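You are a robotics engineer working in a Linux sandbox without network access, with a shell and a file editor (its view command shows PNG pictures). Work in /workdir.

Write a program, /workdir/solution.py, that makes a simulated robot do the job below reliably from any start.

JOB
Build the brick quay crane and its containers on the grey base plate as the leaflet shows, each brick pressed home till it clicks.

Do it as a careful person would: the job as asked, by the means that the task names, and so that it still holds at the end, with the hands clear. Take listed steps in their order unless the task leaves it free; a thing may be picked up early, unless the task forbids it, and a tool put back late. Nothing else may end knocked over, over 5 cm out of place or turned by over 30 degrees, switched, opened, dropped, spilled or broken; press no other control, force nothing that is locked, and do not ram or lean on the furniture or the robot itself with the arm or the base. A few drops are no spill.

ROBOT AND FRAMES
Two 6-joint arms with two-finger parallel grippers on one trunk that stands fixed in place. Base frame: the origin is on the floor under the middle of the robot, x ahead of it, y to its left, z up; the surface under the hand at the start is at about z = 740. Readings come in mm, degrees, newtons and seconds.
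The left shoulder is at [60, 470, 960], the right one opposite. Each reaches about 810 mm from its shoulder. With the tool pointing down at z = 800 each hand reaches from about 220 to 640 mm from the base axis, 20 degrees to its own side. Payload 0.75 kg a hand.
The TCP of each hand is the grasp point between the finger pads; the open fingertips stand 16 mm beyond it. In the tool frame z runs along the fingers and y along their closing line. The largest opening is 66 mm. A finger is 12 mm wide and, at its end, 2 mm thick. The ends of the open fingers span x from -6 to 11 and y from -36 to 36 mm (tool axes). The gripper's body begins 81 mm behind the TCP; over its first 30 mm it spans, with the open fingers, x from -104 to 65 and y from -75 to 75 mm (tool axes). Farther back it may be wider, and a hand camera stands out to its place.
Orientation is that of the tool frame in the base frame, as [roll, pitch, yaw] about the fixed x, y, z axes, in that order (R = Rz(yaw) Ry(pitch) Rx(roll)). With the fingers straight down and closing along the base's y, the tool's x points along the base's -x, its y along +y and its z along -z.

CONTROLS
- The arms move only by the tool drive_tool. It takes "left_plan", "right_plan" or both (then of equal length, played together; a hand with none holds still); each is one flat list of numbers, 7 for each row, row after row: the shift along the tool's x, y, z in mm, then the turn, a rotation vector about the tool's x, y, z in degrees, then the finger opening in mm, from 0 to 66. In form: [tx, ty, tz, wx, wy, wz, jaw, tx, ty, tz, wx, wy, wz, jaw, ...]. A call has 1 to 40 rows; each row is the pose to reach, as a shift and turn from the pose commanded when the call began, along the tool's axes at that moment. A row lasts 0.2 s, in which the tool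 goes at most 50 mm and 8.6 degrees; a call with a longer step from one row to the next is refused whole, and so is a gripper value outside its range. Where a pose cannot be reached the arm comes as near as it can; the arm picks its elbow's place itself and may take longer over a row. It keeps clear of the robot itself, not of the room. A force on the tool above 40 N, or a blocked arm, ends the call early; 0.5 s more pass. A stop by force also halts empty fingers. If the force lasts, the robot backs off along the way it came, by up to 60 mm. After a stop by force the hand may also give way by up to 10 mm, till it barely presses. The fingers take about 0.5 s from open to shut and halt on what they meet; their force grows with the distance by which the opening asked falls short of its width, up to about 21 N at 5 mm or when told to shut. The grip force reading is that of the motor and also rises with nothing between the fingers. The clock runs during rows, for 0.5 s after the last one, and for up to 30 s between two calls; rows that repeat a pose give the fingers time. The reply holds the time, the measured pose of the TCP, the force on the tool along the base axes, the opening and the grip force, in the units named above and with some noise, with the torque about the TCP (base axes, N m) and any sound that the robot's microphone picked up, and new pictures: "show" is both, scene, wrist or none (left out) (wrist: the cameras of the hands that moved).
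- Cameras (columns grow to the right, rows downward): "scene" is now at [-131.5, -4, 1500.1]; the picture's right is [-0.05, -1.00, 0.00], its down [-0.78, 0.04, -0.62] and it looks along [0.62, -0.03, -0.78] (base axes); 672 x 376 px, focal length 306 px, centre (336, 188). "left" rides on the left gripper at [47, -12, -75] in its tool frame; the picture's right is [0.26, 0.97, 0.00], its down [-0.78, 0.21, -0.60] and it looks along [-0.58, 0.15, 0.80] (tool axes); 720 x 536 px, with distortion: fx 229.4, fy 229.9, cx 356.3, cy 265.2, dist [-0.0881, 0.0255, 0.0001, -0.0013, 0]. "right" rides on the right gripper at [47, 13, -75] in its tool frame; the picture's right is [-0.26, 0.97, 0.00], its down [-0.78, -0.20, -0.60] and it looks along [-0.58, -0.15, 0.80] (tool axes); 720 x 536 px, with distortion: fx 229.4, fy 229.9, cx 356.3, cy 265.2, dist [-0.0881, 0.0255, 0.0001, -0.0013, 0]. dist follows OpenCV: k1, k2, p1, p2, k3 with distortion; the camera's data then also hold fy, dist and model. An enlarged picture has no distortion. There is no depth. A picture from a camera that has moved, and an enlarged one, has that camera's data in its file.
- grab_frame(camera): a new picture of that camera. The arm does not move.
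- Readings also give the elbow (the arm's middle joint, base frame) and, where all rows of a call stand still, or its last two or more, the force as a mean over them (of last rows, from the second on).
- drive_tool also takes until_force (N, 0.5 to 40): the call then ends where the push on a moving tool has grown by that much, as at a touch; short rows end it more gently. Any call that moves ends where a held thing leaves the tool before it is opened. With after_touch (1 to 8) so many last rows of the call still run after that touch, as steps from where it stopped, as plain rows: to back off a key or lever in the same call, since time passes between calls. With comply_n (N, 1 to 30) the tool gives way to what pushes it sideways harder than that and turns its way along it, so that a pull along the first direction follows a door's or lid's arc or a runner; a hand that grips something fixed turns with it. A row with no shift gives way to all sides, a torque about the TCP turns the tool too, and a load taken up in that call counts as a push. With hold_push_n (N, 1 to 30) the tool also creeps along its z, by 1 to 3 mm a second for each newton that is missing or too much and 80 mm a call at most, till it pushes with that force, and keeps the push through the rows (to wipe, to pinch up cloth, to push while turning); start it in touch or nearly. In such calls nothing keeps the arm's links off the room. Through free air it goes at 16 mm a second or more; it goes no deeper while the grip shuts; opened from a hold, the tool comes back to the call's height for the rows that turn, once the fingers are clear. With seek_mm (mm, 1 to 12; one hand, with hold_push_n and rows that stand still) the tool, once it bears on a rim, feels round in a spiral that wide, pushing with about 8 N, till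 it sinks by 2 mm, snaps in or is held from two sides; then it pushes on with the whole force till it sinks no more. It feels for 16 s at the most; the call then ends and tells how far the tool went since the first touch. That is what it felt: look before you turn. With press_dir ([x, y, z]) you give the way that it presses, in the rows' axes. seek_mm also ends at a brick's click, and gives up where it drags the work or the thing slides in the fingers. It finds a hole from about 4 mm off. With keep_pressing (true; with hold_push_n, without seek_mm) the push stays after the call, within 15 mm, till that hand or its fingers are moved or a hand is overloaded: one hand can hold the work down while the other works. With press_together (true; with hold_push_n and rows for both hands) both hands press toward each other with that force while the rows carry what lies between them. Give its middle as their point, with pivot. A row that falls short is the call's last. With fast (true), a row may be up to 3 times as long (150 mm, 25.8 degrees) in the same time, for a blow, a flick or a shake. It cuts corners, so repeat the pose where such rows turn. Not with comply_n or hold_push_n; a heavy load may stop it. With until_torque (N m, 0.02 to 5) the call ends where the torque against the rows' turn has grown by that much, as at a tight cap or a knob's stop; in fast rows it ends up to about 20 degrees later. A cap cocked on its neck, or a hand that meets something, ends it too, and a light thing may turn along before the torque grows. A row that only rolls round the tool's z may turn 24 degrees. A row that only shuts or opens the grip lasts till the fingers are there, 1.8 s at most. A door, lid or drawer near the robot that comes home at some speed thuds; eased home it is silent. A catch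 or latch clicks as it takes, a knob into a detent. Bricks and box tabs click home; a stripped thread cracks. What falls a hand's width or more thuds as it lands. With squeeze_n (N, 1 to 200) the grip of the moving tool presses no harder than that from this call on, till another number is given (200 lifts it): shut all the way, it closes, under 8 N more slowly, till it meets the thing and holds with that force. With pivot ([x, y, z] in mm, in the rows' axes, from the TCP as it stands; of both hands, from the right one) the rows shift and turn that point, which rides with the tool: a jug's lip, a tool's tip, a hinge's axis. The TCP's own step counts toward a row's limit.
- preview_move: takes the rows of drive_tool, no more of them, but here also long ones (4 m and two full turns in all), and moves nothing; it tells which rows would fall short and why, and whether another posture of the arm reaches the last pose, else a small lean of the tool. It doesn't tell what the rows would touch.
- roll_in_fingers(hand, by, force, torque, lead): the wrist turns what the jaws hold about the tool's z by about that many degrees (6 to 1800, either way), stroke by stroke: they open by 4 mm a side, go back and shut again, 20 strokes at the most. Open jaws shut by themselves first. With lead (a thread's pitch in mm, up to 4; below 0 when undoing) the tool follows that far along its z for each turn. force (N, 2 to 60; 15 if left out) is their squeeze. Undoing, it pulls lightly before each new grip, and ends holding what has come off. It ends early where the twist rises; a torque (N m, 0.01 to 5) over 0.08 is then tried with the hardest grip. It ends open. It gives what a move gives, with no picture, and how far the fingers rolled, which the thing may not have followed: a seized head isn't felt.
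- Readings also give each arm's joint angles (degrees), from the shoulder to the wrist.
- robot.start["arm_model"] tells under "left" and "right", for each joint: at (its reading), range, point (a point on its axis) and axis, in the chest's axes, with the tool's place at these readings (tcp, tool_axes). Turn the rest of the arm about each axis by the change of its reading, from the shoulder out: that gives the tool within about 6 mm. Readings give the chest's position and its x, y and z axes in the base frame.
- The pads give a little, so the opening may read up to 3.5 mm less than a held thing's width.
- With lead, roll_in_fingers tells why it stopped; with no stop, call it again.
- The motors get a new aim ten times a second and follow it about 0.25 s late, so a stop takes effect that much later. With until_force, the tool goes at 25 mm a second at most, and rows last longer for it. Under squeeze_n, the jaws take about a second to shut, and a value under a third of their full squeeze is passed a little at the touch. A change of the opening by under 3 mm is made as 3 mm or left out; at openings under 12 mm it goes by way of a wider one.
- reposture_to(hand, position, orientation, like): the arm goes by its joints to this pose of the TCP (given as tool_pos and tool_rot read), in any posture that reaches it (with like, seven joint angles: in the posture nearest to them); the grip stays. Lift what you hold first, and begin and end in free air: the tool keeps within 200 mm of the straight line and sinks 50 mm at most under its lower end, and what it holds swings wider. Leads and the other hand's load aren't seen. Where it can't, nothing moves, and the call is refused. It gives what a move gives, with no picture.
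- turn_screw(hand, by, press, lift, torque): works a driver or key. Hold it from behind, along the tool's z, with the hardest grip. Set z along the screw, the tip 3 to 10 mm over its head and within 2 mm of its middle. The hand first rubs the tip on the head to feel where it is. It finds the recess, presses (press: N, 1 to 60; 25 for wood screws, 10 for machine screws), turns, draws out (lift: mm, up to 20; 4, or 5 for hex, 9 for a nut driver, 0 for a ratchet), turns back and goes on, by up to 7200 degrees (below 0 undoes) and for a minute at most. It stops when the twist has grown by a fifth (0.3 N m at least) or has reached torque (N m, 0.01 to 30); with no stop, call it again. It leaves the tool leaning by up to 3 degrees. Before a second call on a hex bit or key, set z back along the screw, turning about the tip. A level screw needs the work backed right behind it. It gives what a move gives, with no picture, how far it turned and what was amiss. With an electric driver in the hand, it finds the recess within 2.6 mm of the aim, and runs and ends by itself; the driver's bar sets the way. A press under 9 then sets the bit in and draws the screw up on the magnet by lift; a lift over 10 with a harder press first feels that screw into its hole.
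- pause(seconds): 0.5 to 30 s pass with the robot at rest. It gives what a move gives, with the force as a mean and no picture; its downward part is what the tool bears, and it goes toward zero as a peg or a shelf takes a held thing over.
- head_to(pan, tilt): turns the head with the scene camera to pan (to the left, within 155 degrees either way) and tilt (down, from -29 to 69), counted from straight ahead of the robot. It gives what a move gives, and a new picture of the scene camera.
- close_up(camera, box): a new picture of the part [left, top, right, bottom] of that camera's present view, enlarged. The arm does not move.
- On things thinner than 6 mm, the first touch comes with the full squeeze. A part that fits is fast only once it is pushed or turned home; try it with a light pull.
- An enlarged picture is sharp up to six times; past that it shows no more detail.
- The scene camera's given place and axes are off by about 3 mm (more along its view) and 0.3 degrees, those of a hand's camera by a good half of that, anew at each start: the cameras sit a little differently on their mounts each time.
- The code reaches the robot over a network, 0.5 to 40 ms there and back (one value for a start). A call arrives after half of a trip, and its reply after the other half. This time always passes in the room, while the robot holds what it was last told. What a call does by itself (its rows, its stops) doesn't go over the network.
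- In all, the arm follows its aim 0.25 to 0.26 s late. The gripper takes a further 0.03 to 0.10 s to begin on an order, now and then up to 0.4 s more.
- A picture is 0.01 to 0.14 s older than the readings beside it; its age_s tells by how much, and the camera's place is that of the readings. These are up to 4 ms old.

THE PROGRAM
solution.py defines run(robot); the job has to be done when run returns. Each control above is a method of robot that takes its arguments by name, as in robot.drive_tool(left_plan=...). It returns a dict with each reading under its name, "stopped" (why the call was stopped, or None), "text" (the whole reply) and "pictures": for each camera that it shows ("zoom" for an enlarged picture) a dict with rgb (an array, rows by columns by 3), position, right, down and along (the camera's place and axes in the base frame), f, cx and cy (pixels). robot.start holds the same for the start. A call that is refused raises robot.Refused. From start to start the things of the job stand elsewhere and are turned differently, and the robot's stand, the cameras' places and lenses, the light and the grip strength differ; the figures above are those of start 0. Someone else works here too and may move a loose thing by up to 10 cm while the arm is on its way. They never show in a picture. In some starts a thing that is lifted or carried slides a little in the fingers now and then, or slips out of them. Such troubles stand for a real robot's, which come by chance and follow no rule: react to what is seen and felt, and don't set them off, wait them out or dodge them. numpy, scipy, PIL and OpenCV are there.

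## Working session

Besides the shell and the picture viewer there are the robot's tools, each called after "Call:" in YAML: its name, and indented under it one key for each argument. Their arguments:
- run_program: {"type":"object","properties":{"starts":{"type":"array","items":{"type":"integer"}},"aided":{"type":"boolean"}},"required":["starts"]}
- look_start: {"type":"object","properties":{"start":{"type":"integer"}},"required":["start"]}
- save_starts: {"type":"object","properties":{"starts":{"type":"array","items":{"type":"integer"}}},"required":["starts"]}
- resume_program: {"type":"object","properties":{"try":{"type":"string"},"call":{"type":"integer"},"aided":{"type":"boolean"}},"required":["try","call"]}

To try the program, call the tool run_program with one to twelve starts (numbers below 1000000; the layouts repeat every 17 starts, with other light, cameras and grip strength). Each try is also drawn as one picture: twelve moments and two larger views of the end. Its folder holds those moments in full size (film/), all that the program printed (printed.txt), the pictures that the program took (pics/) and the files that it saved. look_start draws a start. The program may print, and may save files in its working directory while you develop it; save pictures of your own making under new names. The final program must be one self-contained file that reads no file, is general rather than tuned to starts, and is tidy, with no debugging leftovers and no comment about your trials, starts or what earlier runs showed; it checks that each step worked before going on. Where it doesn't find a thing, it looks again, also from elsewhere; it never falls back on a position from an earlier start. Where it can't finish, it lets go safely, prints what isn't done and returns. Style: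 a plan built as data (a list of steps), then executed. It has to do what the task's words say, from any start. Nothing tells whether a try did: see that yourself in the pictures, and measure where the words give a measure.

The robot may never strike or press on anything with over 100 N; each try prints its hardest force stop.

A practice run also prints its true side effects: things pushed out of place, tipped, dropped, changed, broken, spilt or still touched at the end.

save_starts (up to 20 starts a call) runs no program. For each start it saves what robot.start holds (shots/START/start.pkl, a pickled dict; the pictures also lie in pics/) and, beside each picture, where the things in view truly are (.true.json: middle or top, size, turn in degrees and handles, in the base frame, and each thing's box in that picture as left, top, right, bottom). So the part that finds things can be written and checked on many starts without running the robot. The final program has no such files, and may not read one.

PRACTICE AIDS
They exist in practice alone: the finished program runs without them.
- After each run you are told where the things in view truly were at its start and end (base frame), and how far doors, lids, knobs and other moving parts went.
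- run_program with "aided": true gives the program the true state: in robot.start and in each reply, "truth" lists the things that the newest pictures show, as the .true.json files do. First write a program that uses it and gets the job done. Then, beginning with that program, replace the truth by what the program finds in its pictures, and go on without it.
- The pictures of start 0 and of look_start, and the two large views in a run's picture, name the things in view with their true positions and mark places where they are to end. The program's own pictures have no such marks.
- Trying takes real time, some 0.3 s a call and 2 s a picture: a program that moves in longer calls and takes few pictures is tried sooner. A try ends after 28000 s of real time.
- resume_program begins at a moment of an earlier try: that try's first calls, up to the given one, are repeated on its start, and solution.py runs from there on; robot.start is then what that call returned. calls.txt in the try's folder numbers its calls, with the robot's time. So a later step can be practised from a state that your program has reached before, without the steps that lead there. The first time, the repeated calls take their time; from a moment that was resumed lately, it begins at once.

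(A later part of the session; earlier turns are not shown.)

View /tmp/m0.png

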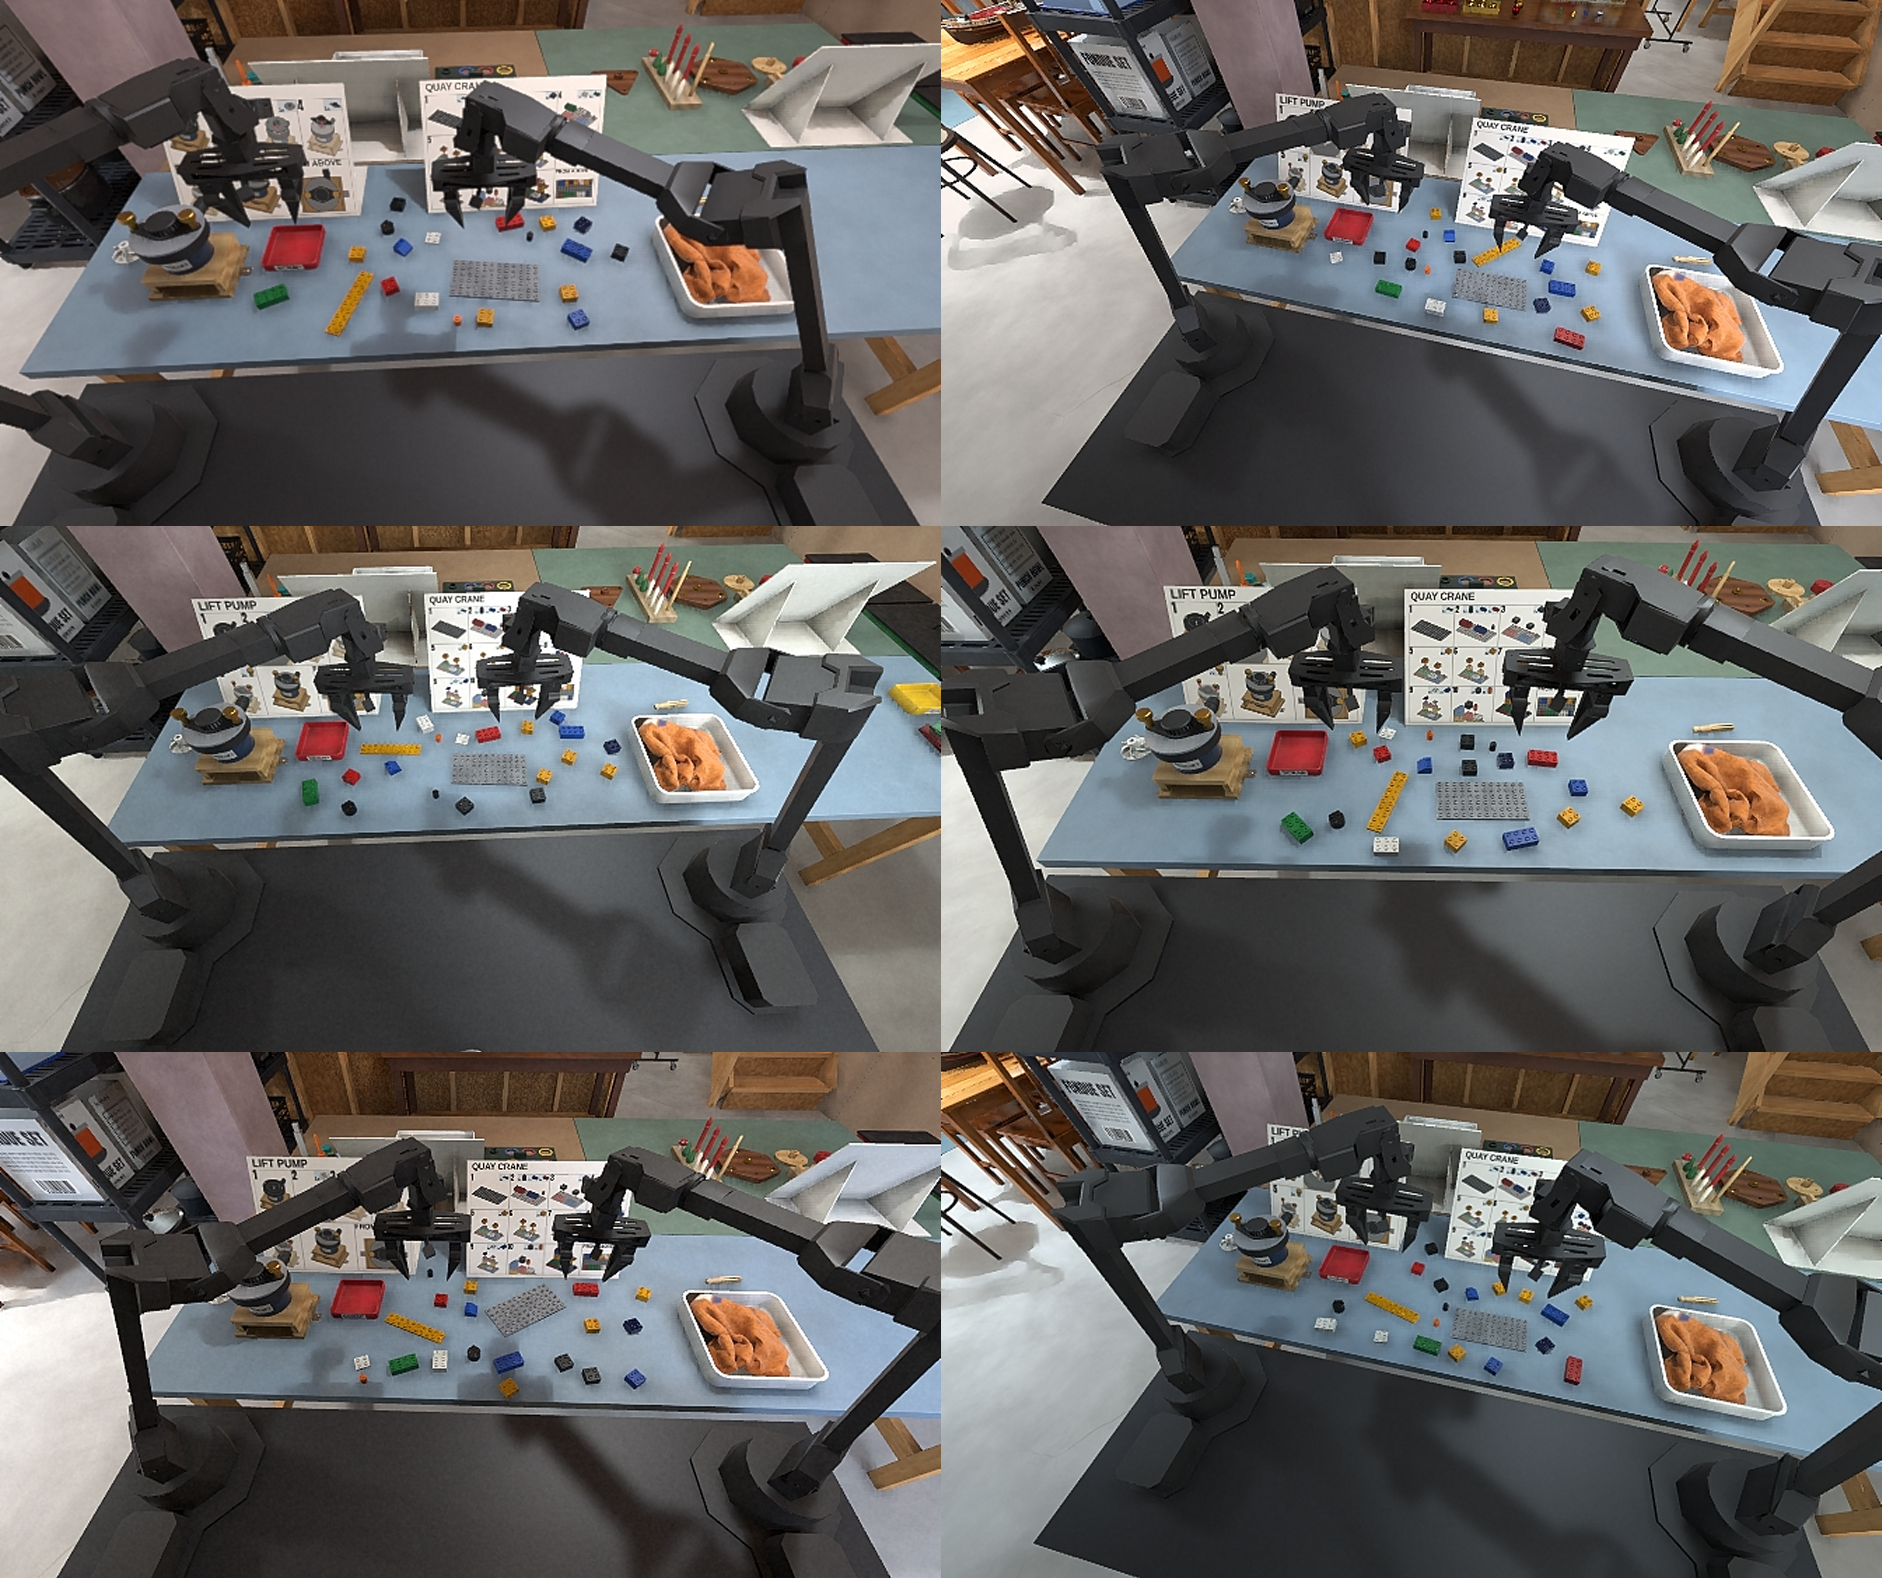

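View /tmp/m1.png

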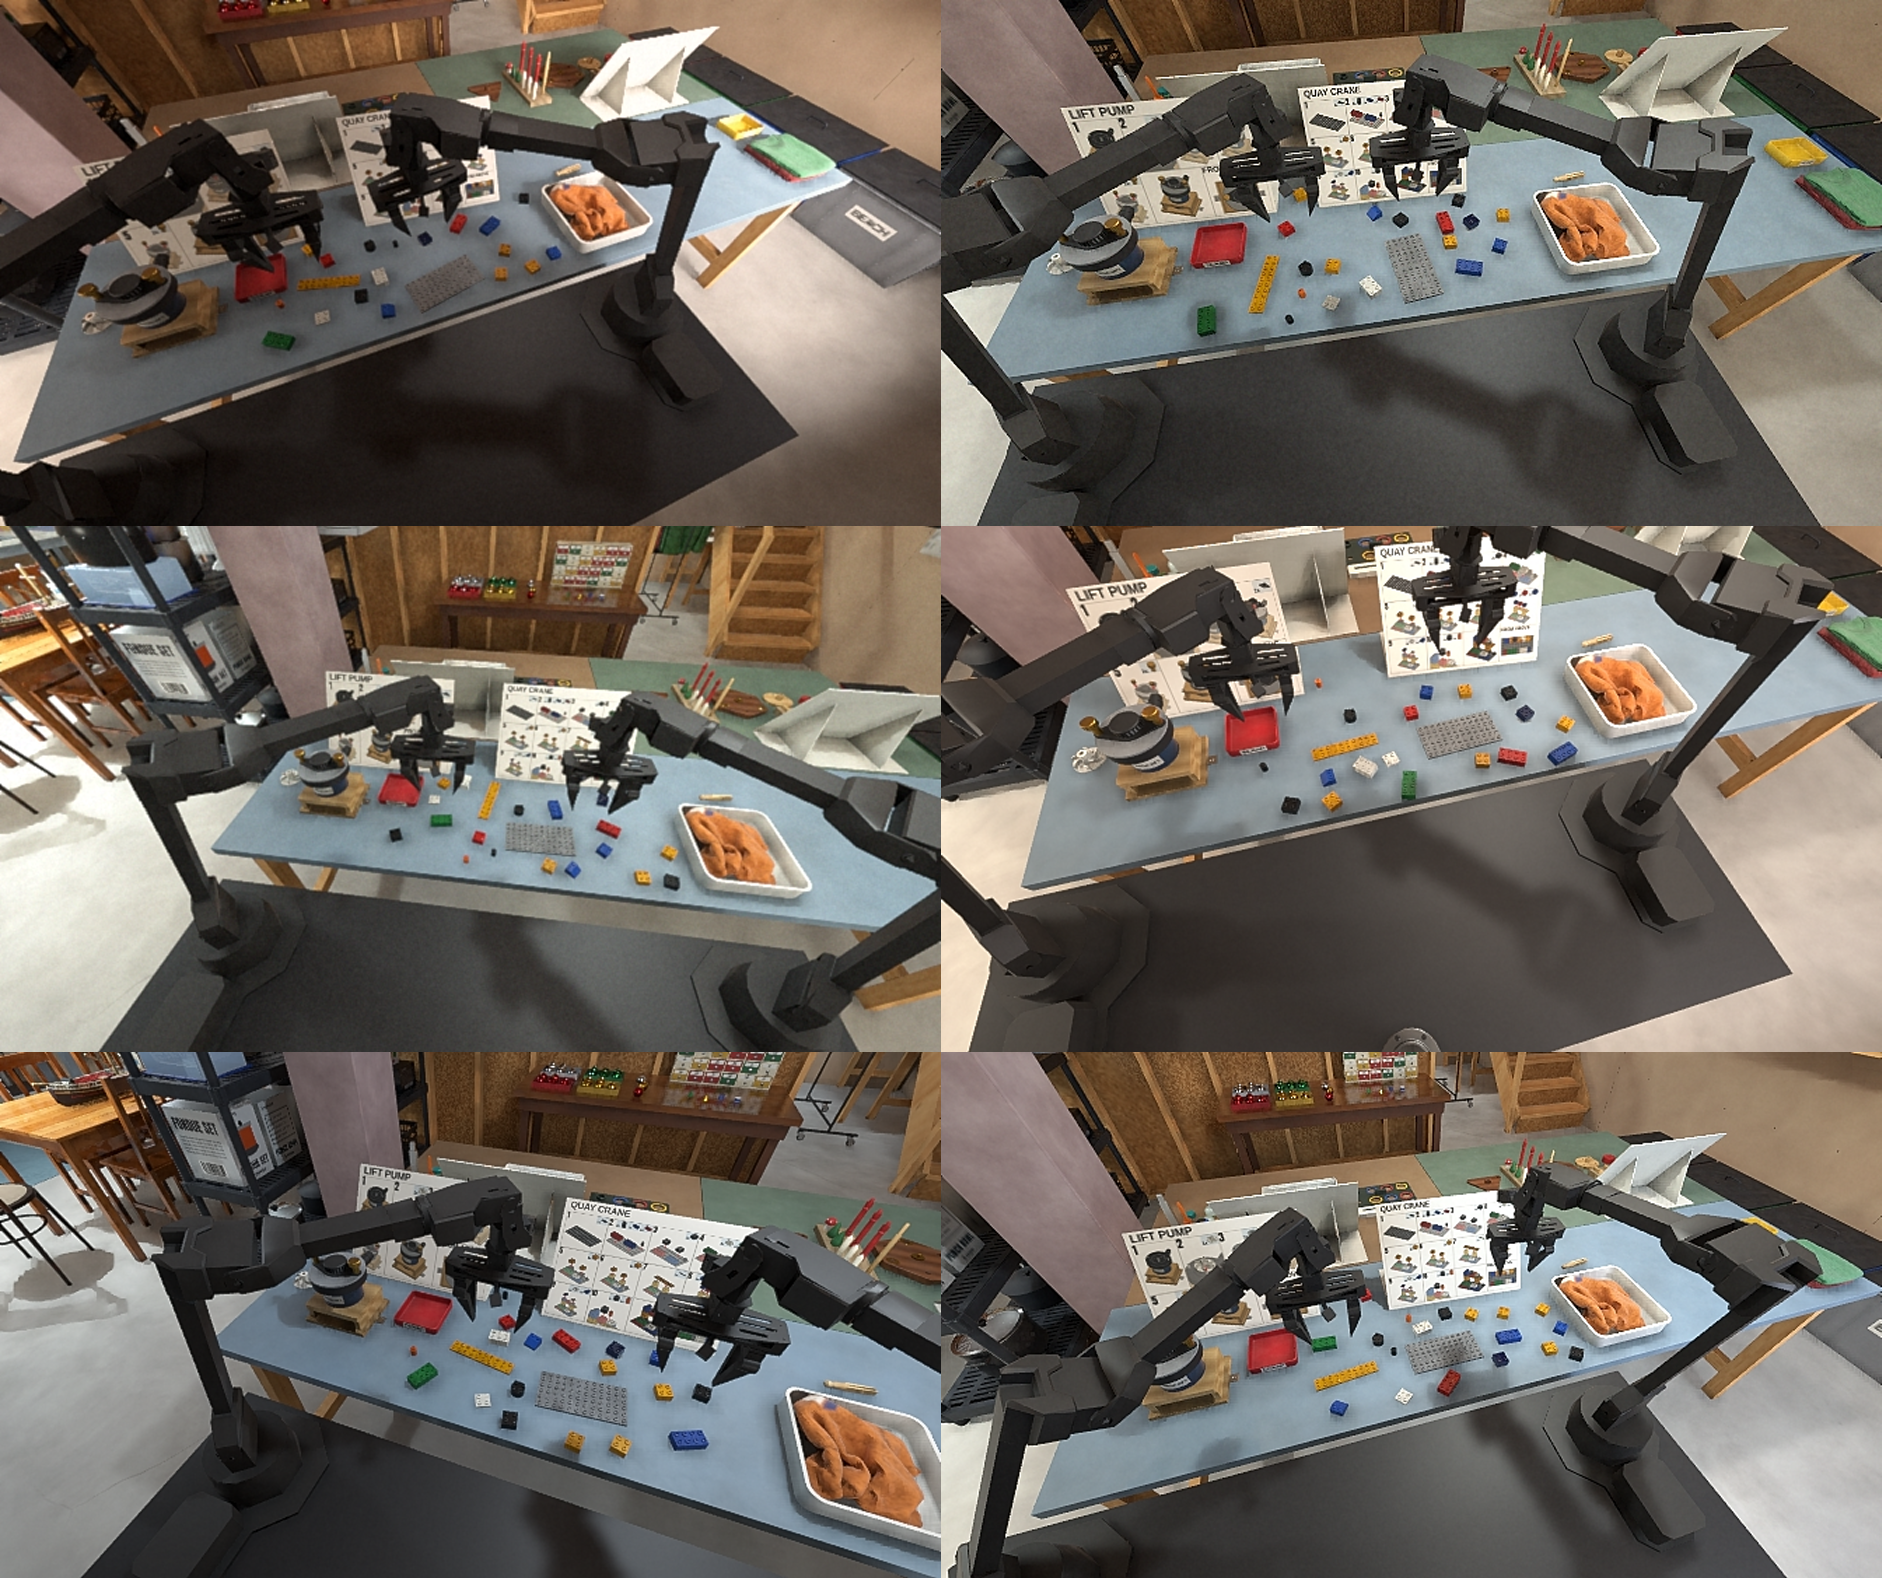

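View /tmp/m2.png

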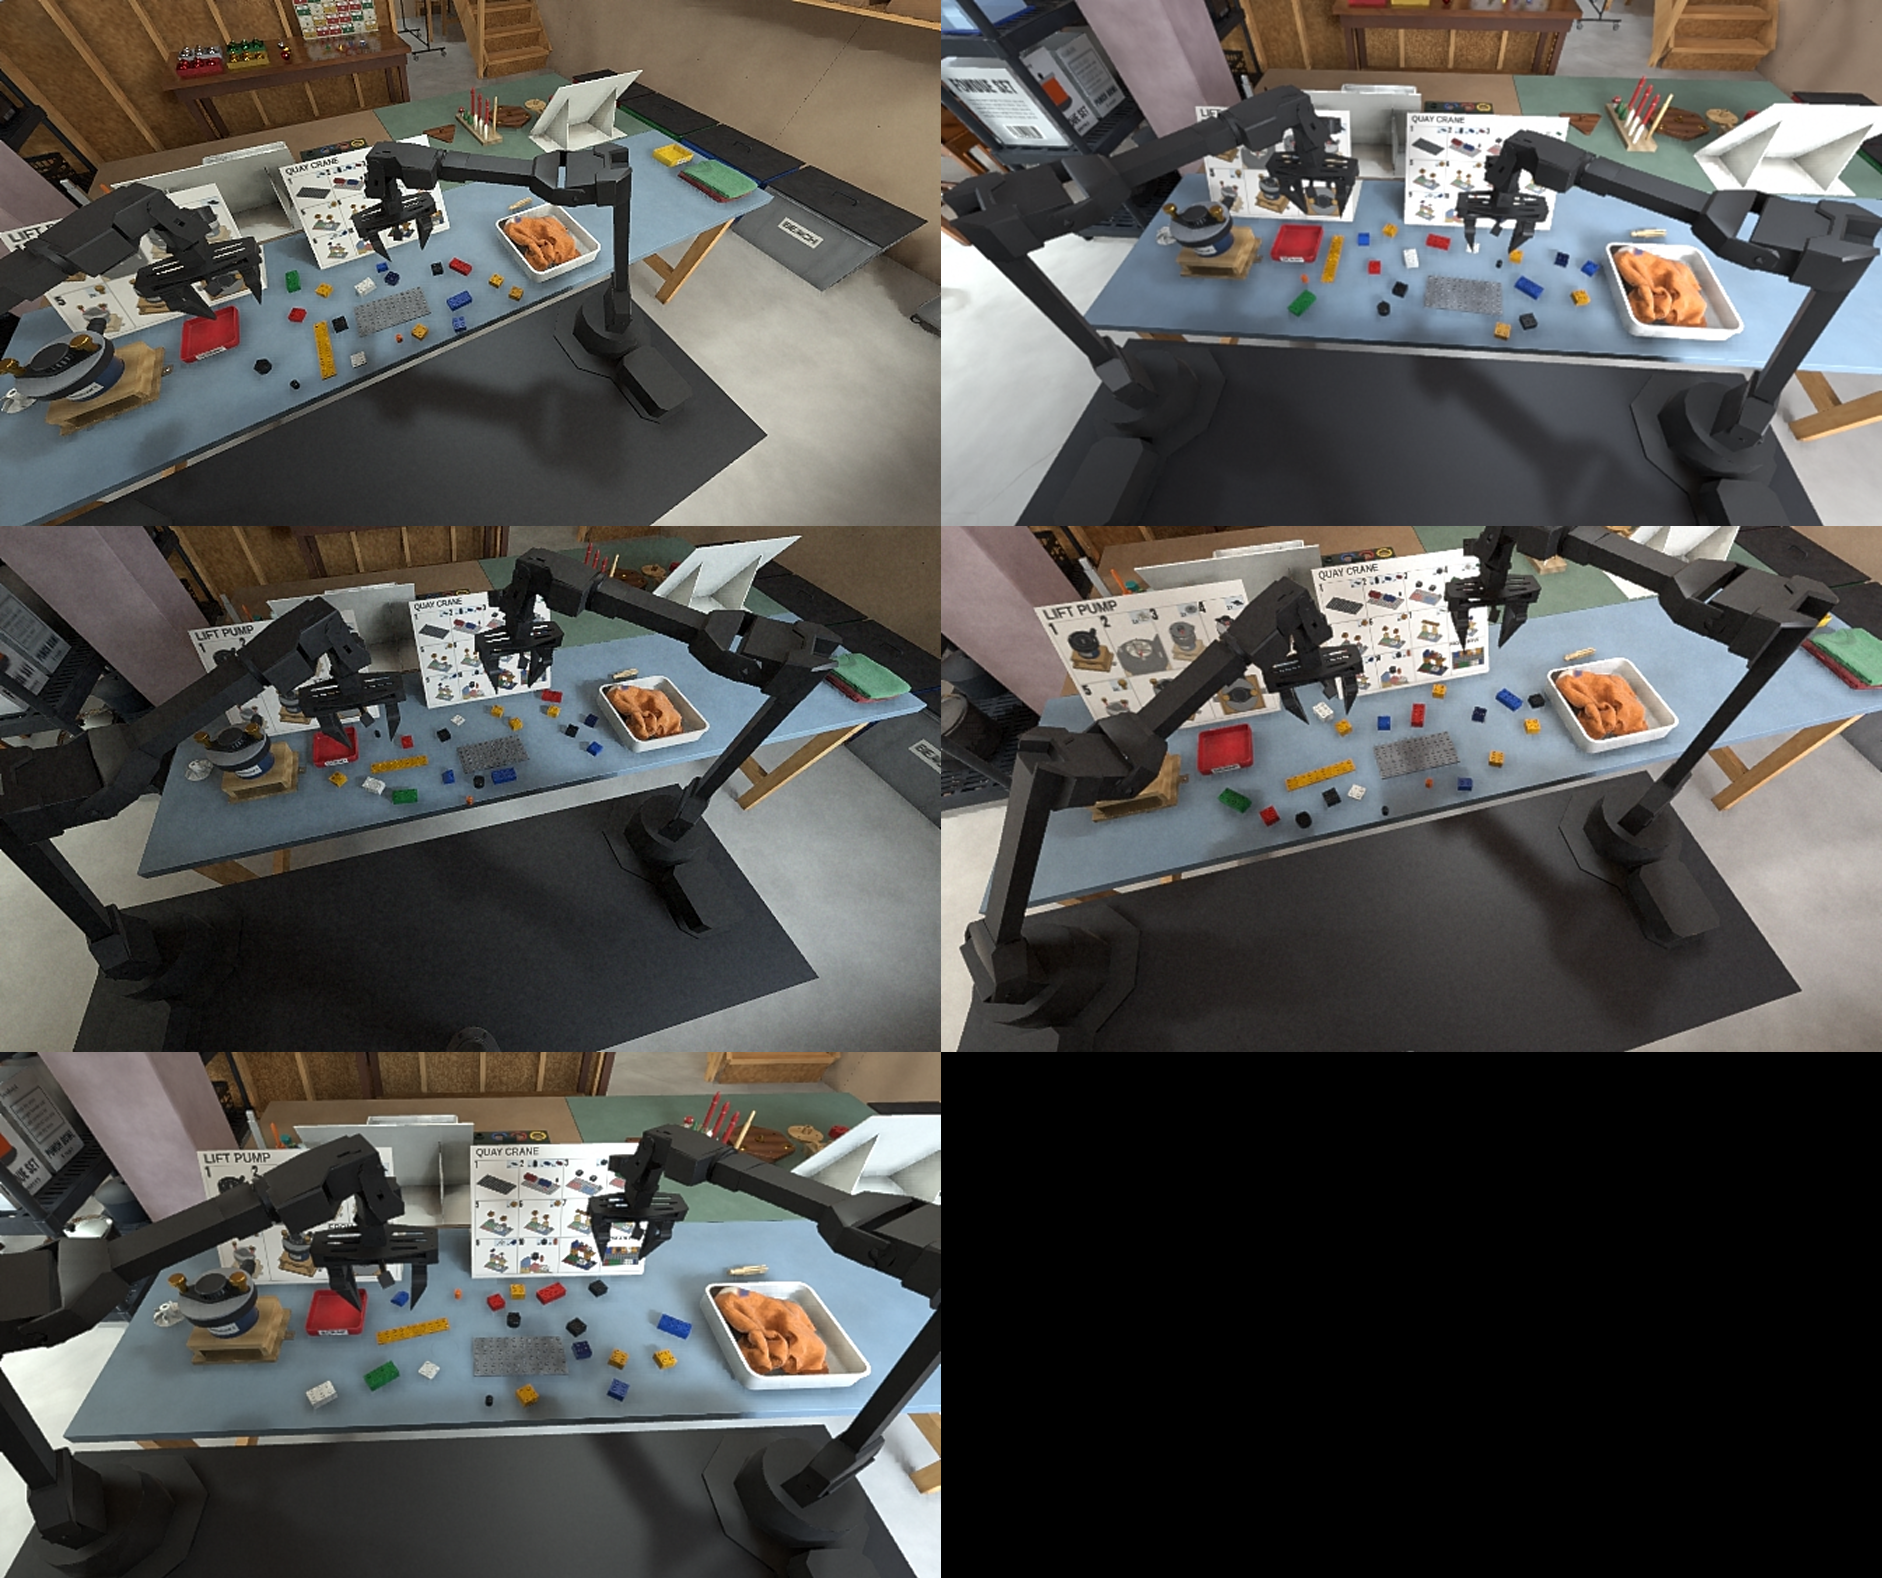

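```bash
cd /workdir; python3 -c "
import json
for i in range(17):
    th={}
    for c in ('scene','left','right'):
        for t in json.load(open(f'shots/{i}/pics/000_{c}.true.json'))['things']:
            th[(t['name'],tuple(t['centre']))]=t
    print('== start',i,len(th))
    for k,t in sorted(th.items()):
        print('  ',t['name'],t['centre'],t['size'],t['yaw'],t['tilt'])
" | head -150
```

```text
== start 0 16
   black round brick [531.0, -177.0, 752.0] [16.0, 16.0, 23.0] 23.0 0
   black two-by-two brick [471.0, -374.0, 752.0] [32.0, 32.0, 23.0] 148.0 0
   black two-by-two brick [655.0, 137.0, 752.0] [32.0, 32.0, 23.0] -104.0 0
   blue two-by-four brick [482.0, -277.0, 752.0] [64.0, 32.0, 23.0] 54.0 0
   blue two-by-two brick [302.0, -243.0, 752.0] [32.0, 32.0, 23.0] 19.0 0
   clear blue two-by-two brick [561.0, -309.0, 752.0] [32.0, 32.0, 23.0] -47.0 0
   green two-by-four brick [392.0, 388.0, 752.0] [64.0, 32.0, 23.0] 113.0 0
   grey base plate [414.0, -85.0, 745.0] [192.0, 96.0, 11.0] 83.0 0
   red two-by-four brick [579.0, -135.0, 752.0] [64.0, 32.0, 23.0] -77.0 0
   red two-by-two brick [405.0, 141.0, 752.0] [32.0, 32.0, 23.0] -156.0 0
   white two-by-three brick [362.0, 62.0, 752.0] [48.0, 32.0, 23.0] 87.0 0
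   yellow two-by-ten building plate [374.0, 222.0, 745.0] [160.0, 32.0, 11.0] -21.0 0
   yellow two-by-two brick [316.0, -56.0, 752.0] [32.0, 32.0, 23.0] -11.0 0
   yellow two-by-two brick [366.0, -236.0, 752.0] [32.0, 32.0, 23.0] 3.0 0
   yellow two-by-two brick [498.0, 221.0, 752.0] [32.0, 32.0, 23.0] -7.0 0
   yellow two-by-two brick [570.0, -225.0, 752.0] [32.0, 32.0, 23.0] -77.0 0
== start 1 16
   black round brick [547.0, 134.0, 752.0] [16.0, 16.0, 23.0] -115.0 0
   black two-by-two brick [431.0, 241.0, 752.0] [32.0, 32.0, 23.0] -169.0 0
   black two-by-two brick [485.0, 21.0, 752.0] [32.0, 32.0, 23.0] -167.0 0
   blue two-by-four brick [441.0, -257.0, 752.0] [64.0, 32.0, 23.0] -90.0 0
   blue two-by-two brick [506.0, -220.0, 752.0] [32.0, 32.0, 23.0] -14.0 0
   clear blue two-by-two brick [376.0, -205.0, 752.0] [32.0, 32.0, 23.0] -69.0 0
   green two-by-four brick [335.0, 189.0, 752.0] [64.0, 32.0, 23.0] 85.0 0
   grey base plate [401.0, -73.0, 745.0] [192.0, 96.0, 11.0] 90.0 0
   red two-by-four brick [297.0, -269.0, 752.0] [64.0, 32.0, 23.0] 80.0 0
   red two-by-two brick [498.0, 160.0, 752.0] [32.0, 32.0, 23.0] -108.0 0
   white two-by-three brick [308.0, 59.0, 752.0] [48.0, 32.0, 23.0] -93.0 0
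   yellow two-by-ten building plate [534.0, -81.0, 745.0] [160.0, 32.0, 11.0] 134.0 0
   yellow two-by-two brick [314.0, -80.0, 752.0] [32.0, 32.0, 23.0] 6.0 0
   yellow two-by-two brick [378.0, -324.0, 752.0] [32.0, 32.0, 23.0] 31.0 0
   yellow two-by-two brick [530.0, -345.0, 752.0] [32.0, 32.0, 23.0] -17.0 0
   yellow two-by-two brick [641.0, 120.0, 752.0] [32.0, 32.0, 23.0] 15.0 0
== start 2 16
   black round brick [343.0, 62.0, 752.0] [16.0, 16.0, 23.0] 38.0 0
   black two-by-two brick [306.0, -8.0, 752.0] [32.0, 32.0, 23.0] -138.0 0
   black two-by-two brick [328.0, -186.0, 752.0] [32.0, 32.0, 23.0] -174.0 0
   blue two-by-four brick [530.0, -309.0, 752.0] [64.0, 32.0, 23.0] -93.0 0
   blue two-by-two brick [585.0, -280.0, 752.0] [32.0, 32.0, 23.0] 138.0 0
   clear blue two-by-two brick [473.0, -407.0, 752.0] [32.0, 32.0, 23.0] 106.0 0
   green two-by-four brick [362.0, 368.0, 752.0] [64.0, 32.0, 23.0] 14.0 0
   grey base plate [418.0, -75.0, 745.0] [192.0, 96.0, 11.0] 86.0 0
   red two-by-four brick [531.0, -79.0, 752.0] [64.0, 32.0, 23.0] 104.0 0
   red two-by-two brick [403.0, 275.0, 752.0] [32.0, 32.0, 23.0] -30.0 0
   white two-by-three brick [576.0, 95.0, 752.0] [48.0, 32.0, 23.0] -155.0 0
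   yellow two-by-ten building plate [495.0, 184.0, 745.0] [160.0, 32.0, 11.0] -94.0 0
   yellow two-by-two brick [384.0, -211.0, 752.0] [32.0, 32.0, 23.0] 151.0 0
   yellow two-by-two brick [393.0, -378.0, 752.0] [32.0, 32.0, 23.0] 51.0 0
   yellow two-by-two brick [442.0, -285.0, 752.0] [32.0, 32.0, 23.0] -33.0 0
   yellow two-by-two brick [551.0, -190.0, 752.0] [32.0, 32.0, 23.0] 169.0 0
== start 3 16
   black round brick [554.0, -181.0, 752.0] [16.0, 16.0, 23.0] 3.0 0
   black two-by-two brick [489.0, -122.0, 752.0] [32.0, 32.0, 23.0] 2.0 0
   black two-by-two brick [567.0, -123.0, 752.0] [32.0, 32.0, 23.0] 176.0 0
   blue two-by-four brick [308.0, -212.0, 752.0] [64.0, 32.0, 23.0] -76.0 0
   blue two-by-two brick [437.0, -353.0, 752.0] [32.0, 32.0, 23.0] -89.0 0
   clear blue two-by-two brick [511.0, -205.0, 752.0] [32.0, 32.0, 23.0] -86.0 0
   green two-by-four brick [327.0, 234.0, 752.0] [64.0, 32.0, 23.0] 45.0 0
   grey base plate [405.0, -143.0, 745.0] [192.0, 96.0, 11.0] 90.0 0
   red two-by-four brick [520.0, -290.0, 752.0] [64.0, 32.0, 23.0] 83.0 0
   red two-by-two brick [526.0, 75.0, 752.0] [32.0, 32.0, 23.0] -154.0 0
   white two-by-three brick [286.0, 53.0, 752.0] [48.0, 32.0, 23.0] 90.0 0
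   yellow two-by-ten building plate [401.0, 54.0, 745.0] [160.0, 32.0, 11.0] 160.0 0
   yellow two-by-two brick [300.0, -82.0, 752.0] [32.0, 32.0, 23.0] 47.0 0
   yellow two-by-two brick [360.0, -317.0, 752.0] [32.0, 32.0, 23.0] 36.0 0
   yellow two-by-two brick [390.0, -455.0, 752.0] [32.0, 32.0, 23.0] 38.0 0
   yellow two-by-two brick [572.0, 133.0, 752.0] [32.0, 32.0, 23.0] 29.0 0
== start 4 16
   black round brick [627.0, 137.0, 752.0] [16.0, 16.0, 23.0] -139.0 0
   black two-by-two brick [312.0, -256.0, 752.0] [32.0, 32.0, 23.0] 10.0 0
   black two-by-two brick [345.0, -199.0, 752.0] [32.0, 32.0, 23.0] -66.0 0
   blue two-by-four brick [343.0, -72.0, 752.0] [64.0, 32.0, 23.0] -68.0 0
   blue two-by-two brick [307.0, -353.0, 752.0] [32.0, 32.0, 23.0] -145.0 0
   clear blue two-by-two brick [456.0, -382.0, 752.0] [32.0, 32.0, 23.0] 112.0 0
   green two-by-four brick [330.0, 170.0, 752.0] [64.0, 32.0, 23.0] -68.0 0
   grey base plate [511.0, -122.0, 745.0] [192.0, 96.0, 11.0] -58.0 0
   red two-by-four brick [577.0, -286.0, 752.0] [64.0, 32.0, 23.0] 88.0 0
   red two-by-two brick [528.0, 99.0, 752.0] [32.0, 32.0, 23.0] 175.0 0
   white two-by-three brick [341.0, 86.0, 752.0] [48.0, 32.0, 23.0] 1.0 0
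   yellow two-by-ten building plate [441.0, 158.0, 745.0] [160.0, 32.0, 11.0] -114.0 0
   yellow two-by-two brick [276.0, -70.0, 752.0] [32.0, 32.0, 23.0] -144.0 0
   yellow two-by-two brick [455.0, -282.0, 752.0] [32.0, 32.0, 23.0] 95.0 0
   yellow two-by-two brick [564.0, -436.0, 752.0] [32.0, 32.0, 23.0] -26.0 0
   yellow two-by-two brick [576.0, 23.0, 752.0] [32.0, 32.0, 23.0] -9.0 0
== start 5 16
   black round brick [440.0, 50.0, 752.0] [16.0, 16.0, 23.0] -157.0 0
   black two-by-two brick [514.0, 76.0, 752.0] [32.0, 32.0, 23.0] -50.0 0
   black two-by-two brick [651.0, 132.0, 752.0] [32.0, 32.0, 23.0] 34.0 0
   blue two-by-four brick [481.0, -237.0, 752.0] [64.0, 32.0, 23.0] -120.0 0
   blue two-by-two brick [291.0, -92.0, 752.0] [32.0, 32.0, 23.0] -115.0 0
   clear blue two-by-two brick [379.0, -212.0, 752.0] [32.0, 32.0, 23.0] 133.0 0
   green two-by-four brick [311.0, 74.0, 752.0] [64.0, 32.0, 23.0] 82.0 0
   grey base plate [401.0, -73.0, 745.0] [192.0, 96.0, 11.0] 90.0 0
   red two-by-four brick [324.0, -278.0, 752.0] [64.0, 32.0, 23.0] -8.0 0
   red two-by-two brick [561.0, 153.0, 752.0] [32.0, 32.0, 23.0] -11.0 0
   white two-by-three brick [310.0, 342.0, 752.0] [48.0, 32.0, 23.0] -83.0 0
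   yellow two-by-ten building plate [411.0, 192.0, 745.0] [160.0, 32.0, 11.0] 73.0 0
   yellow two-by-two brick [306.0, -1.0, 752.0] [32.0, 32.0, 23.0] 145.0 0
   yellow two-by-two brick [528.0, -159.0, 752.0] [32.0, 32.0, 23.0] -107.0 0
   yellow two-by-two brick [539.0, -87.0, 752.0] [32.0, 32.0, 23.0] -56.0 0
   yellow two-by-two brick [543.0, -315.0, 752.0] [32.0, 32.0, 23.0] 43.0 0
== start 6 16
   black round brick [514.0, -42.0, 752.0] [16.0, 16.0, 23.0] -27.0 0
   black two-by-two brick [375.0, 79.0, 752.0] [32.0, 32.0, 23.0] 80.0 0
   black two-by-two brick [552.0, -466.0, 752.0] [32.0, 32.0, 23.0] 156.0 0
   blue two-by-four brick [482.0, -320.0, 752.0] [64.0, 32.0, 23.0] 120.0 0
   blue two-by-two brick [324.0, -446.0, 752.0] [32.0, 32.0, 23.0] -1.0 0
   clear blue two-by-two brick [503.0, -126.0, 752.0] [32.0, 32.0, 23.0] -163.0 0
   green two-by-four brick [323.0, 281.0, 752.0] [64.0, 32.0, 23.0] 58.0 0
   grey base plate [344.0, -135.0, 745.0] [192.0, 96.0, 11.0] 102.0 0
   red two-by-four brick [523.0, -236.0, 752.0] [64.0, 32.0, 23.0] -42.0 0
   red two-by-two brick [522.0, 147.0, 752.0] [32.0, 32.0, 23.0] -77.0 0
   white two-by-three brick [414.0, 22.0, 752.0] [48.0, 32.0, 23.0] -176.0 0
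   yellow two-by-ten building plate [452.0, 152.0, 745.0] [160.0, 32.0, 11.0] -105.0 0
   yellow two-by-two brick [302.0, -370.0, 752.0] [32.0, 32.0, 23.0] 102.0 0
   yellow two-by-two brick [310.0, -281.0, 752.0] [32.0, 32.0, 23.0] -23.0 0
   yellow two-by-two brick [382.0, -324.0, 752.0] [32.0, 32.0, 23.0] -121.0 0
   yellow two-by-two brick [579.0, 187.0, 752.0] [32.0, 32.0, 23.0] -64.0 0
== start 7 16
   black round brick [284.0, 188.0, 752.0] [16.0, 16.0, 23.0] 170.0 0
   black two-by-two brick [537.0, -101.0, 752.0] [32.0, 32.0, 23.0] 35.0 0
   black two-by-two brick [582.0, -272.0, 752.0] [32.0, 32.0, 23.0] -120.0 0
   blue two-by-four brick [355.0, -242.0, 752.0] [64.0, 32.0, 23.0] 71.0 0
   blue two-by-two brick [406.0, -336.0, 752.0] [32.0, 32.0, 23.0] -122.0 0
   clear blue two-by-two brick [500.0, -286.0, 752.0] [32.0, 32.0, 23.0] 115.0 0
   green two-by-four brick [311.0, 368.0, 752.0] [64.0, 32.0, 23.0] 8.0 0
   grey base plate [386.0, -108.0, 745.0] [192.0, 96.0, 11.0] -173.0 0
   red two-by-four brick [508.0, -216.0, 752.0] [64.0, 32.0, 23.0] 5.0 0
   red two-by-two brick [555.0, 202.0, 752.0] [32.0, 32.0, 23.0] -146.0 0
   white two-by-three brick [337.0, 1.0, 752.0] [48.0, 32.0, 23.0] 30.0 0
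   yellow two-by-ten building plate [396.0, 250.0, 745.0] [160.0, 32.0, 11.0] -12.0 0
   yellow two-by-two brick [413.0, 86.0, 752.0] [32.0, 32.0, 23.0] 74.0 0
   yellow two-by-two brick [440.0, -214.0, 752.0] [32.0, 32.0, 23.0] -92.0 0
   yellow two-by-two brick [507.0, -377.0, 752.0] [32.0, 32.0, 23.0] -102.0 0
   yellow two-by-two brick [678.0, 166.0, 752.0] [32.0, 32.0, 23.0] -156.0 0
== start 8 16
   black round brick [379.0, 8.0, 752.0] [16.0, 16.0, 23.0] 18.0 0
   black two-by-two brick [350.0, -443.0, 752.0] [32.0, 32.0, 23.0] 165.0 0
   black two-by-two brick [402.0, 285.0, 752.0] [32.0, 32.0, 23.0] -153.0 0
   blue two-by-four brick [556.0, -165.0, 752.0] [64.0, 32.0, 23.0] 11.0 0
   blue two-by-two brick [425.0, -289.0, 752.0] [32.0, 32.0, 23.0] 140.0 0
   clear blue two-by-two brick [615.0, -313.0, 752.0] [32.0, 32.0, 23.0] 76.0 0
   green two-by-four brick [470.0, 168.0, 752.0] [64.0, 32.0, 23.0] -80.0 0
   grey base plate [447.0, -117.0, 745.0] [192.0, 96.0, 11.0] 91.0 0
   red two-by-four brick [502.0, -313.0, 752.0] [64.0, 32.0, 23.0] -117.0 0
   red two-by-two brick [424.0, 52.0, 752.0] [32.0, 32.0, 23.0] -11.0 0
   white two-by-three brick [639.0, 121.0, 752.0] [48.0, 32.0, 23.0] 170.0 0
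   yellow two-by-ten building plate [578.0, 35.0, 745.0] [160.0, 32.0, 11.0] -10.0 0
   yellow two-by-two brick [353.0, -373.0, 752.0] [32.0, 32.0, 23.0] 90.0 0Exception ignored on flushing sys.stdout:
BrokenPipeError: [Errno 32] Broken pipe
```

```bash
cd /workdir; cat > solution.py <<'EOF'
import numpy as np, cv2
def save(n,p): cv2.imwrite(n, p['rgb'][:,:,::-1])
def run(robot):
    n=10
    L=[];R=[]
    for i in range(1,n+1):
        L+=[0,200*i/n,-50*i/n,0,0,0,66]
        R+=[0,-420*i/n,-80*i/n,0,0,0,66]
    r=robot.drive_tool(left_plan=L,right_plan=R,show='scene')
    print(r['text'])
    print([k for k in r])
    r=robot.head_to(pan=-9,tilt=35)
    print(r['text'])
    save('s.png',r['pictures']['scene'])
    r=robot.close_up(camera='scene',box=[266,125,416,235])
    print(r['text']); print({a:(b if a!='rgb' else b.shape) for a,b in r['pictures']['zoom'].items()})
    print(r.get('truth'))
    save('z.png',r['pictures']['zoom'])
EOF
```

```text
(no output)
```

Call:
run_program:
  starts: [0]
  aided: true

```text
start 0: the program ran to its end; ended at 4 s after 3 calls; force stops 0; side effects: none; picture: runs/002_start0/film.png
truly, at the start (base frame, mm): grey base plate middle [414.0, -85.0, 745.0], turned 83.0 degrees; red two-by-four brick middle [579.0, -135.0, 752.0], turned -77.0 degrees; blue two-by-four brick middle [482.0, -277.0, 752.0], turned 54.0 degrees; black round brick middle [531.0, -177.0, 752.0], turned 23.0 degrees; black two-by-two brick middle [655.0, 137.0, 752.0], turned -104.0 degrees; black two-by-two brick middle [471.0, -374.0, 752.0], turned 148.0 degrees; green two-by-four brick middle [392.0, 388.0, 752.0], turned 113.0 degrees; white two-by-three brick middle [362.0, 62.0, 752.0], turned 87.0 degrees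; yellow two-by-two brick middle [498.0, 221.0, 752.0], turned -7.0 degrees; yellow two-by-two brick middle [316.0, -56.0, 752.0], turned -11.0 degrees; yellow two-by-two brick middle [570.0, -225.0, 752.0], turned -77.0 degrees; yellow two-by-two brick middle [366.0, -236.0, 752.0], turned 3.0 degrees; yellow two-by-ten building plate middle [374.0, 222.0, 745.0], turned -21.0 degrees; blue two-by-two brick middle [302.0, -243.0, 752.0], turned 19.0 degrees; red two-by-two brick middle [405.0, 141.0, 752.0], turned -156.0 degrees; clear blue two-by-two brick middle [561.0, -309.0, 752.0], turned -47.0 degrees
truly, at the end (base frame, mm): grey base plate middle [414.0, -85.0, 745.0], turned 83.0 degrees; red two-by-four brick middle [579.0, -135.0, 752.0], turned -77.0 degrees; blue two-by-four brick middle [482.0, -277.0, 752.0], turned 54.0 degrees; black round brick middle [531.0, -177.0, 752.0], turned 23.0 degrees; black two-by-two brick middle [655.0, 137.0, 752.0], turned -104.0 degrees; black two-by-two brick middle [471.0, -374.0, 752.0], turned 148.0 degrees; green two-by-four brick middle [392.0, 388.0, 752.0], turned 113.0 degrees; white two-by-three brick middle [362.0, 62.0, 752.0], turned 87.0 degrees; yellow two-by-two brick middle [498.0, 221.0, 752.0], turned -7.0 degrees; yellow two-by-two brick middle [316.0, -56.0, 752.0], turned -11.0 degrees; yellow two-by-two brick middle [570.0, -225.0, 752.0], turned -77.0 degrees; yellow two-by-two brick middle [366.0, -236.0, 752.0], turned 3.0 degrees; yellow two-by-ten building plate middle [374.0, 222.0, 745.0], turned -21.0 degrees; blue two-by-two brick middle [302.0, -243.0, 752.0], turned 19.0 degrees; red two-by-two brick middle [405.0, 141.0, 752.0], turned -156.0 degrees; clear blue two-by-two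 brick middle [561.0, -309.0, 752.0], turned -47.0 degrees
318.9, 'cy': 215.3, 'age_s': 0.076, 'rgb': (376, 672, 3)}
[{'name': 'grey base plate', 'centre': [414.0, -85.0, 745.0], 'size': [192.0, 96.0, 11.0], 'yaw': 83.0, 'tilt': 0, 'foot_top_z': [740.0, 751.0]}, {'name': 'red two-by-four brick', 'centre': [579.0, -135.0, 752.0], 'size': [64.0, 32.0, 23.0], 'yaw': -77.0, 'tilt': 0, 'foot_top_z': [740.0, 763.0]}, {'name': 'blue two-by-four brick', 'centre': [482.0, -277.0, 752.0], 'size': [64.0, 32.0, 23.0], 'yaw': 54.0, 'tilt': 0, 'foot_top_z': [740.0, 763.0]}, {'name': 'black round brick', 'centre': [531.0, -177.0, 752.0], 'size': [16.0, 16.0, 23.0], 'yaw': 23.0, 'tilt': 0, 'foot_top_z': [740.0, 763.0]}, {'name': 'black two-by-two brick', 'centre': [655.0, 137.0, 752.0], 'size': [32.0, 32.0, 23.0], 'yaw': -104.0, 'tilt': 0, 'foot_top_z': [740.0, 763.0]}, {'name': 'black two-by-two brick', 'centre': [471.0, -374.0, 752.0], 'size': [32.0, 32.0, 23.0], 'yaw': 148.0, 'tilt': 0, 'foot_top_z': [740.0, 763.0]}, {'name': 'green two-by-four brick', 'centre': [392.0, 388.0, 752.0], 'size': [64.0, 32.0, 23.0], 'yaw': 113.0, 'tilt': 0, 'foot_top_z': [740.0, 763.0]}, {'name': 'white two-by-three brick', 'centre': [362.0, 62.0, 752.0], 'size': [48.0, 32.0, 23.0], 'yaw': 87.0, 'tilt': 0, 'foot_top_z': [740.0, 763.0]}, {'name': 'yellow two-by-two brick', 'centre': [498.0, 221.0, 752.0], 'size': [32.0, 32.0, 23.0], 'yaw': -7.0, 'tilt': 0, 'foot_top_z': [740.0, 763.0]}, {'name': 'yellow two-by-two brick', 'centre': [316.0, -56.0, 752.0], 'size': [32.0, 32.0, 23.0], 'yaw': -11.0, 'tilt': 0, 'foot_top_z': [740.0, 763.0]}, {'name': 'yellow two-by-two brick', 'centre': [570.0, -225.0, 752.0], 'size': [32.0, 32.0, 23.0], 'yaw': -77.0, 'tilt': 0, 'foot_top_z': [740.0, 763.0]}, {'name': 'yellow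 two-by-two brick', 'centre': [366.0, -236.0, 752.0], 'size': [32.0, 32.0, 23.0], 'yaw': 3.0, 'tilt': 0, 'foot_top_z': [740.0, 763.0]}, {'name': 'yellow two-by-ten building plate', 'centre': [374.0, 222.0, 745.0], 'size': [160.0, 32.0, 11.0], 'yaw': -21.0, 'tilt': 0, 'foot_top_z': [740.0, 751.0]}, {'name': 'blue two-by-two brick', 'centre': [302.0, -243.0, 752.0], 'size': [32.0, 32.0, 23.0], 'yaw': 19.0, 'tilt': 0, 'foot_top_z': [740.0, 763.0]}, {'name': 'red two-by-two brick', 'centre': [405.0, 141.0, 752.0], 'size': [32.0, 32.0, 23.0], 'yaw': -156.0, 'tilt': 0, 'foot_top_z': [740.0, 763.0]}, {'name': 'clear blue two-by-two brick', 'centre': [561.0, -309.0, 752.0], 'size': [32.0, 32.0, 23.0], 'yaw': -47.0, 'tilt': 0, 'foot_top_z': [740.0, 763.0]}]
```

```bash
cd /workdir; ls -R runs | head -60; cat runs/002_start0/printed.txt | cut -c1-400; cat runs/002_start0/calls.txt | cut -c1-300
```

```text
runs:
002_start0

runs/002_start0:
calls.txt
film
film.png
pics
printed.txt
s.png
solution.py
z.png

runs/002_start0/film:
00_0s.png
01_0s.png
02_3s.png
03_3s.png
04_3s.png
05_3s.png
06_4s.png
07_4s.png
08_4s.png
09_4s.png
10_4s.png
11_4s.png

runs/002_start0/pics:
000_left.json
000_left.png
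000_right.json
000_right.png
000_scene.json
000_scene.png
001_scene.json
001_scene.png
002_scene.json
002_scene.png
003_zoom.json
003_zoom.png
t: 2.6
left_tool_pos: [325.5, 462.7, 1101.1]
left_tool_rot: [-180.0, -1.2, -180.0]
left_wrist_force: [0.8, -1.0, -5.5]
left_wrist_torque: [-0.14, -0.31, 0.04]
left_finger_gap: 66.0
left_gripper_force: 0.1
left_joint angles: [1.5, -16.5, 0.0, 99.6, 0.0, 98.1, 1.5]
left_elbow: [32.1, 471.1, 1264.9]
right_tool_pos: [350.8, -468.0, 1082.0]
right_tool_rot: [179.9, -1.6, -179.9]
right_wrist_force: [2.2, -0.3, -5.8]
right_wrist_torque: [-0.03, -0.29, -0.03]
right_finger_gap: 66.0
right_gripper_force: 0.1
right_joint angles: [0.3, -11.8, 0.0, 98.8, 0.1, 94.6, 0.2]
right_elbow: [57.0, -469.9, 1265.8]
left joints allow a turn about the tool's z of: [170.0, -170.0]
right joints allow a turn about the tool's z of: [170.0, -170.0]
chest position: [-0.0, 0.2, 960.2]
chest axes: [[1.0, 0.0, 0.0], [0.0, 1.0, 0.0], [0.0, 0.0, 1.0]]
head pan, tilt: [-3.1, 51.5]
['stopped', 'text', 't', 'left_tool_pos', 'left_tool_rot', 'left_wrist_force', 'left_wrist_torque', 'left_finger_gap', 'left_gripper_force', 'left_joint angles', 'left_elbow', 'right_tool_pos', 'right_tool_rot', 'right_wrist_force', 'right_wrist_torque', 'right_finger_gap', 'right_gripper_force', 'right_joint angles', 'right_elbow', "left joints allow a turn about the tool's z of", "right joints a
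t: 3.8
left_tool_pos: [325.6, 463.0, 1101.3]
left_tool_rot: [-180.0, -1.1, 179.9]
left_wrist_force: [1.8, -1.5, -5.8]
left_wrist_torque: [-0.06, -0.2, 0.02]
left_finger_gap: 66.0
left_gripper_force: 0.0
left_joint angles: [1.5, -16.5, 0.0, 99.5, 0.0, 98.1, 1.3]
left_elbow: [32.1, 471.1, 1264.9]
right_tool_pos: [350.7, -468.1, 1082.1]
right_tool_rot: [179.9, -1.6, -179.8]
right_wrist_force: [2.2, -0.6, -6.0]
right_wrist_torque: [-0.09, -0.26, -0.01]
right_finger_gap: 66.0
right_gripper_force: 0.1
right_joint angles: [0.3, -11.8, 0.0, 98.8, 0.1, 94.7, 0.1]
right_elbow: [57.0, -469.9, 1265.8]
chest position: [-0.0, 0.2, 960.2]
chest axes: [[1.0, 0.0, 0.0], [0.0, 1.0, 0.0], [0.0, 0.0, 1.0]]
head pan, tilt: [-9.1, 35.0]
3.42 times; it has an f, cx and cy of its own
{'position': array([-120. ,  -13.8, 1523.9]), 'right': array([-0.1575, -0.9875,  0.    ]), 'down': array([-0.5662,  0.0903, -0.8193]), 'along': array([ 0.8091, -0.129 , -0.5733]), 'f': 1045.7, 'cx': 318.9, 'cy': 215.3, 'age_s': 0.076, 'rgb': (376, 672, 3)}
[{'name': 'grey base plate', 'centre': [414.0, -85.0, 745.0], 'size': [192.0, 96.0, 11.0], 'yaw': 83.0, 'tilt': 0, 'foot_top_z': [740.0, 751.0]}, {'name': 'red two-by-four brick', 'centre': [579.0, -135.0, 752.0], 'size': [64.0, 32.0, 23.0], 'yaw': -77.0, 'tilt': 0, 'foot_top_z': [740.0, 763.0]}, {'name': 'blue two-by-four brick', 'centre': [482.0, -277.0, 752.0], 'size': [64.0, 32.0, 23.0], 'yaw'
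1 2.6 s drive_tool
2 3.8 s head_to
3 3.9 s close_up
```

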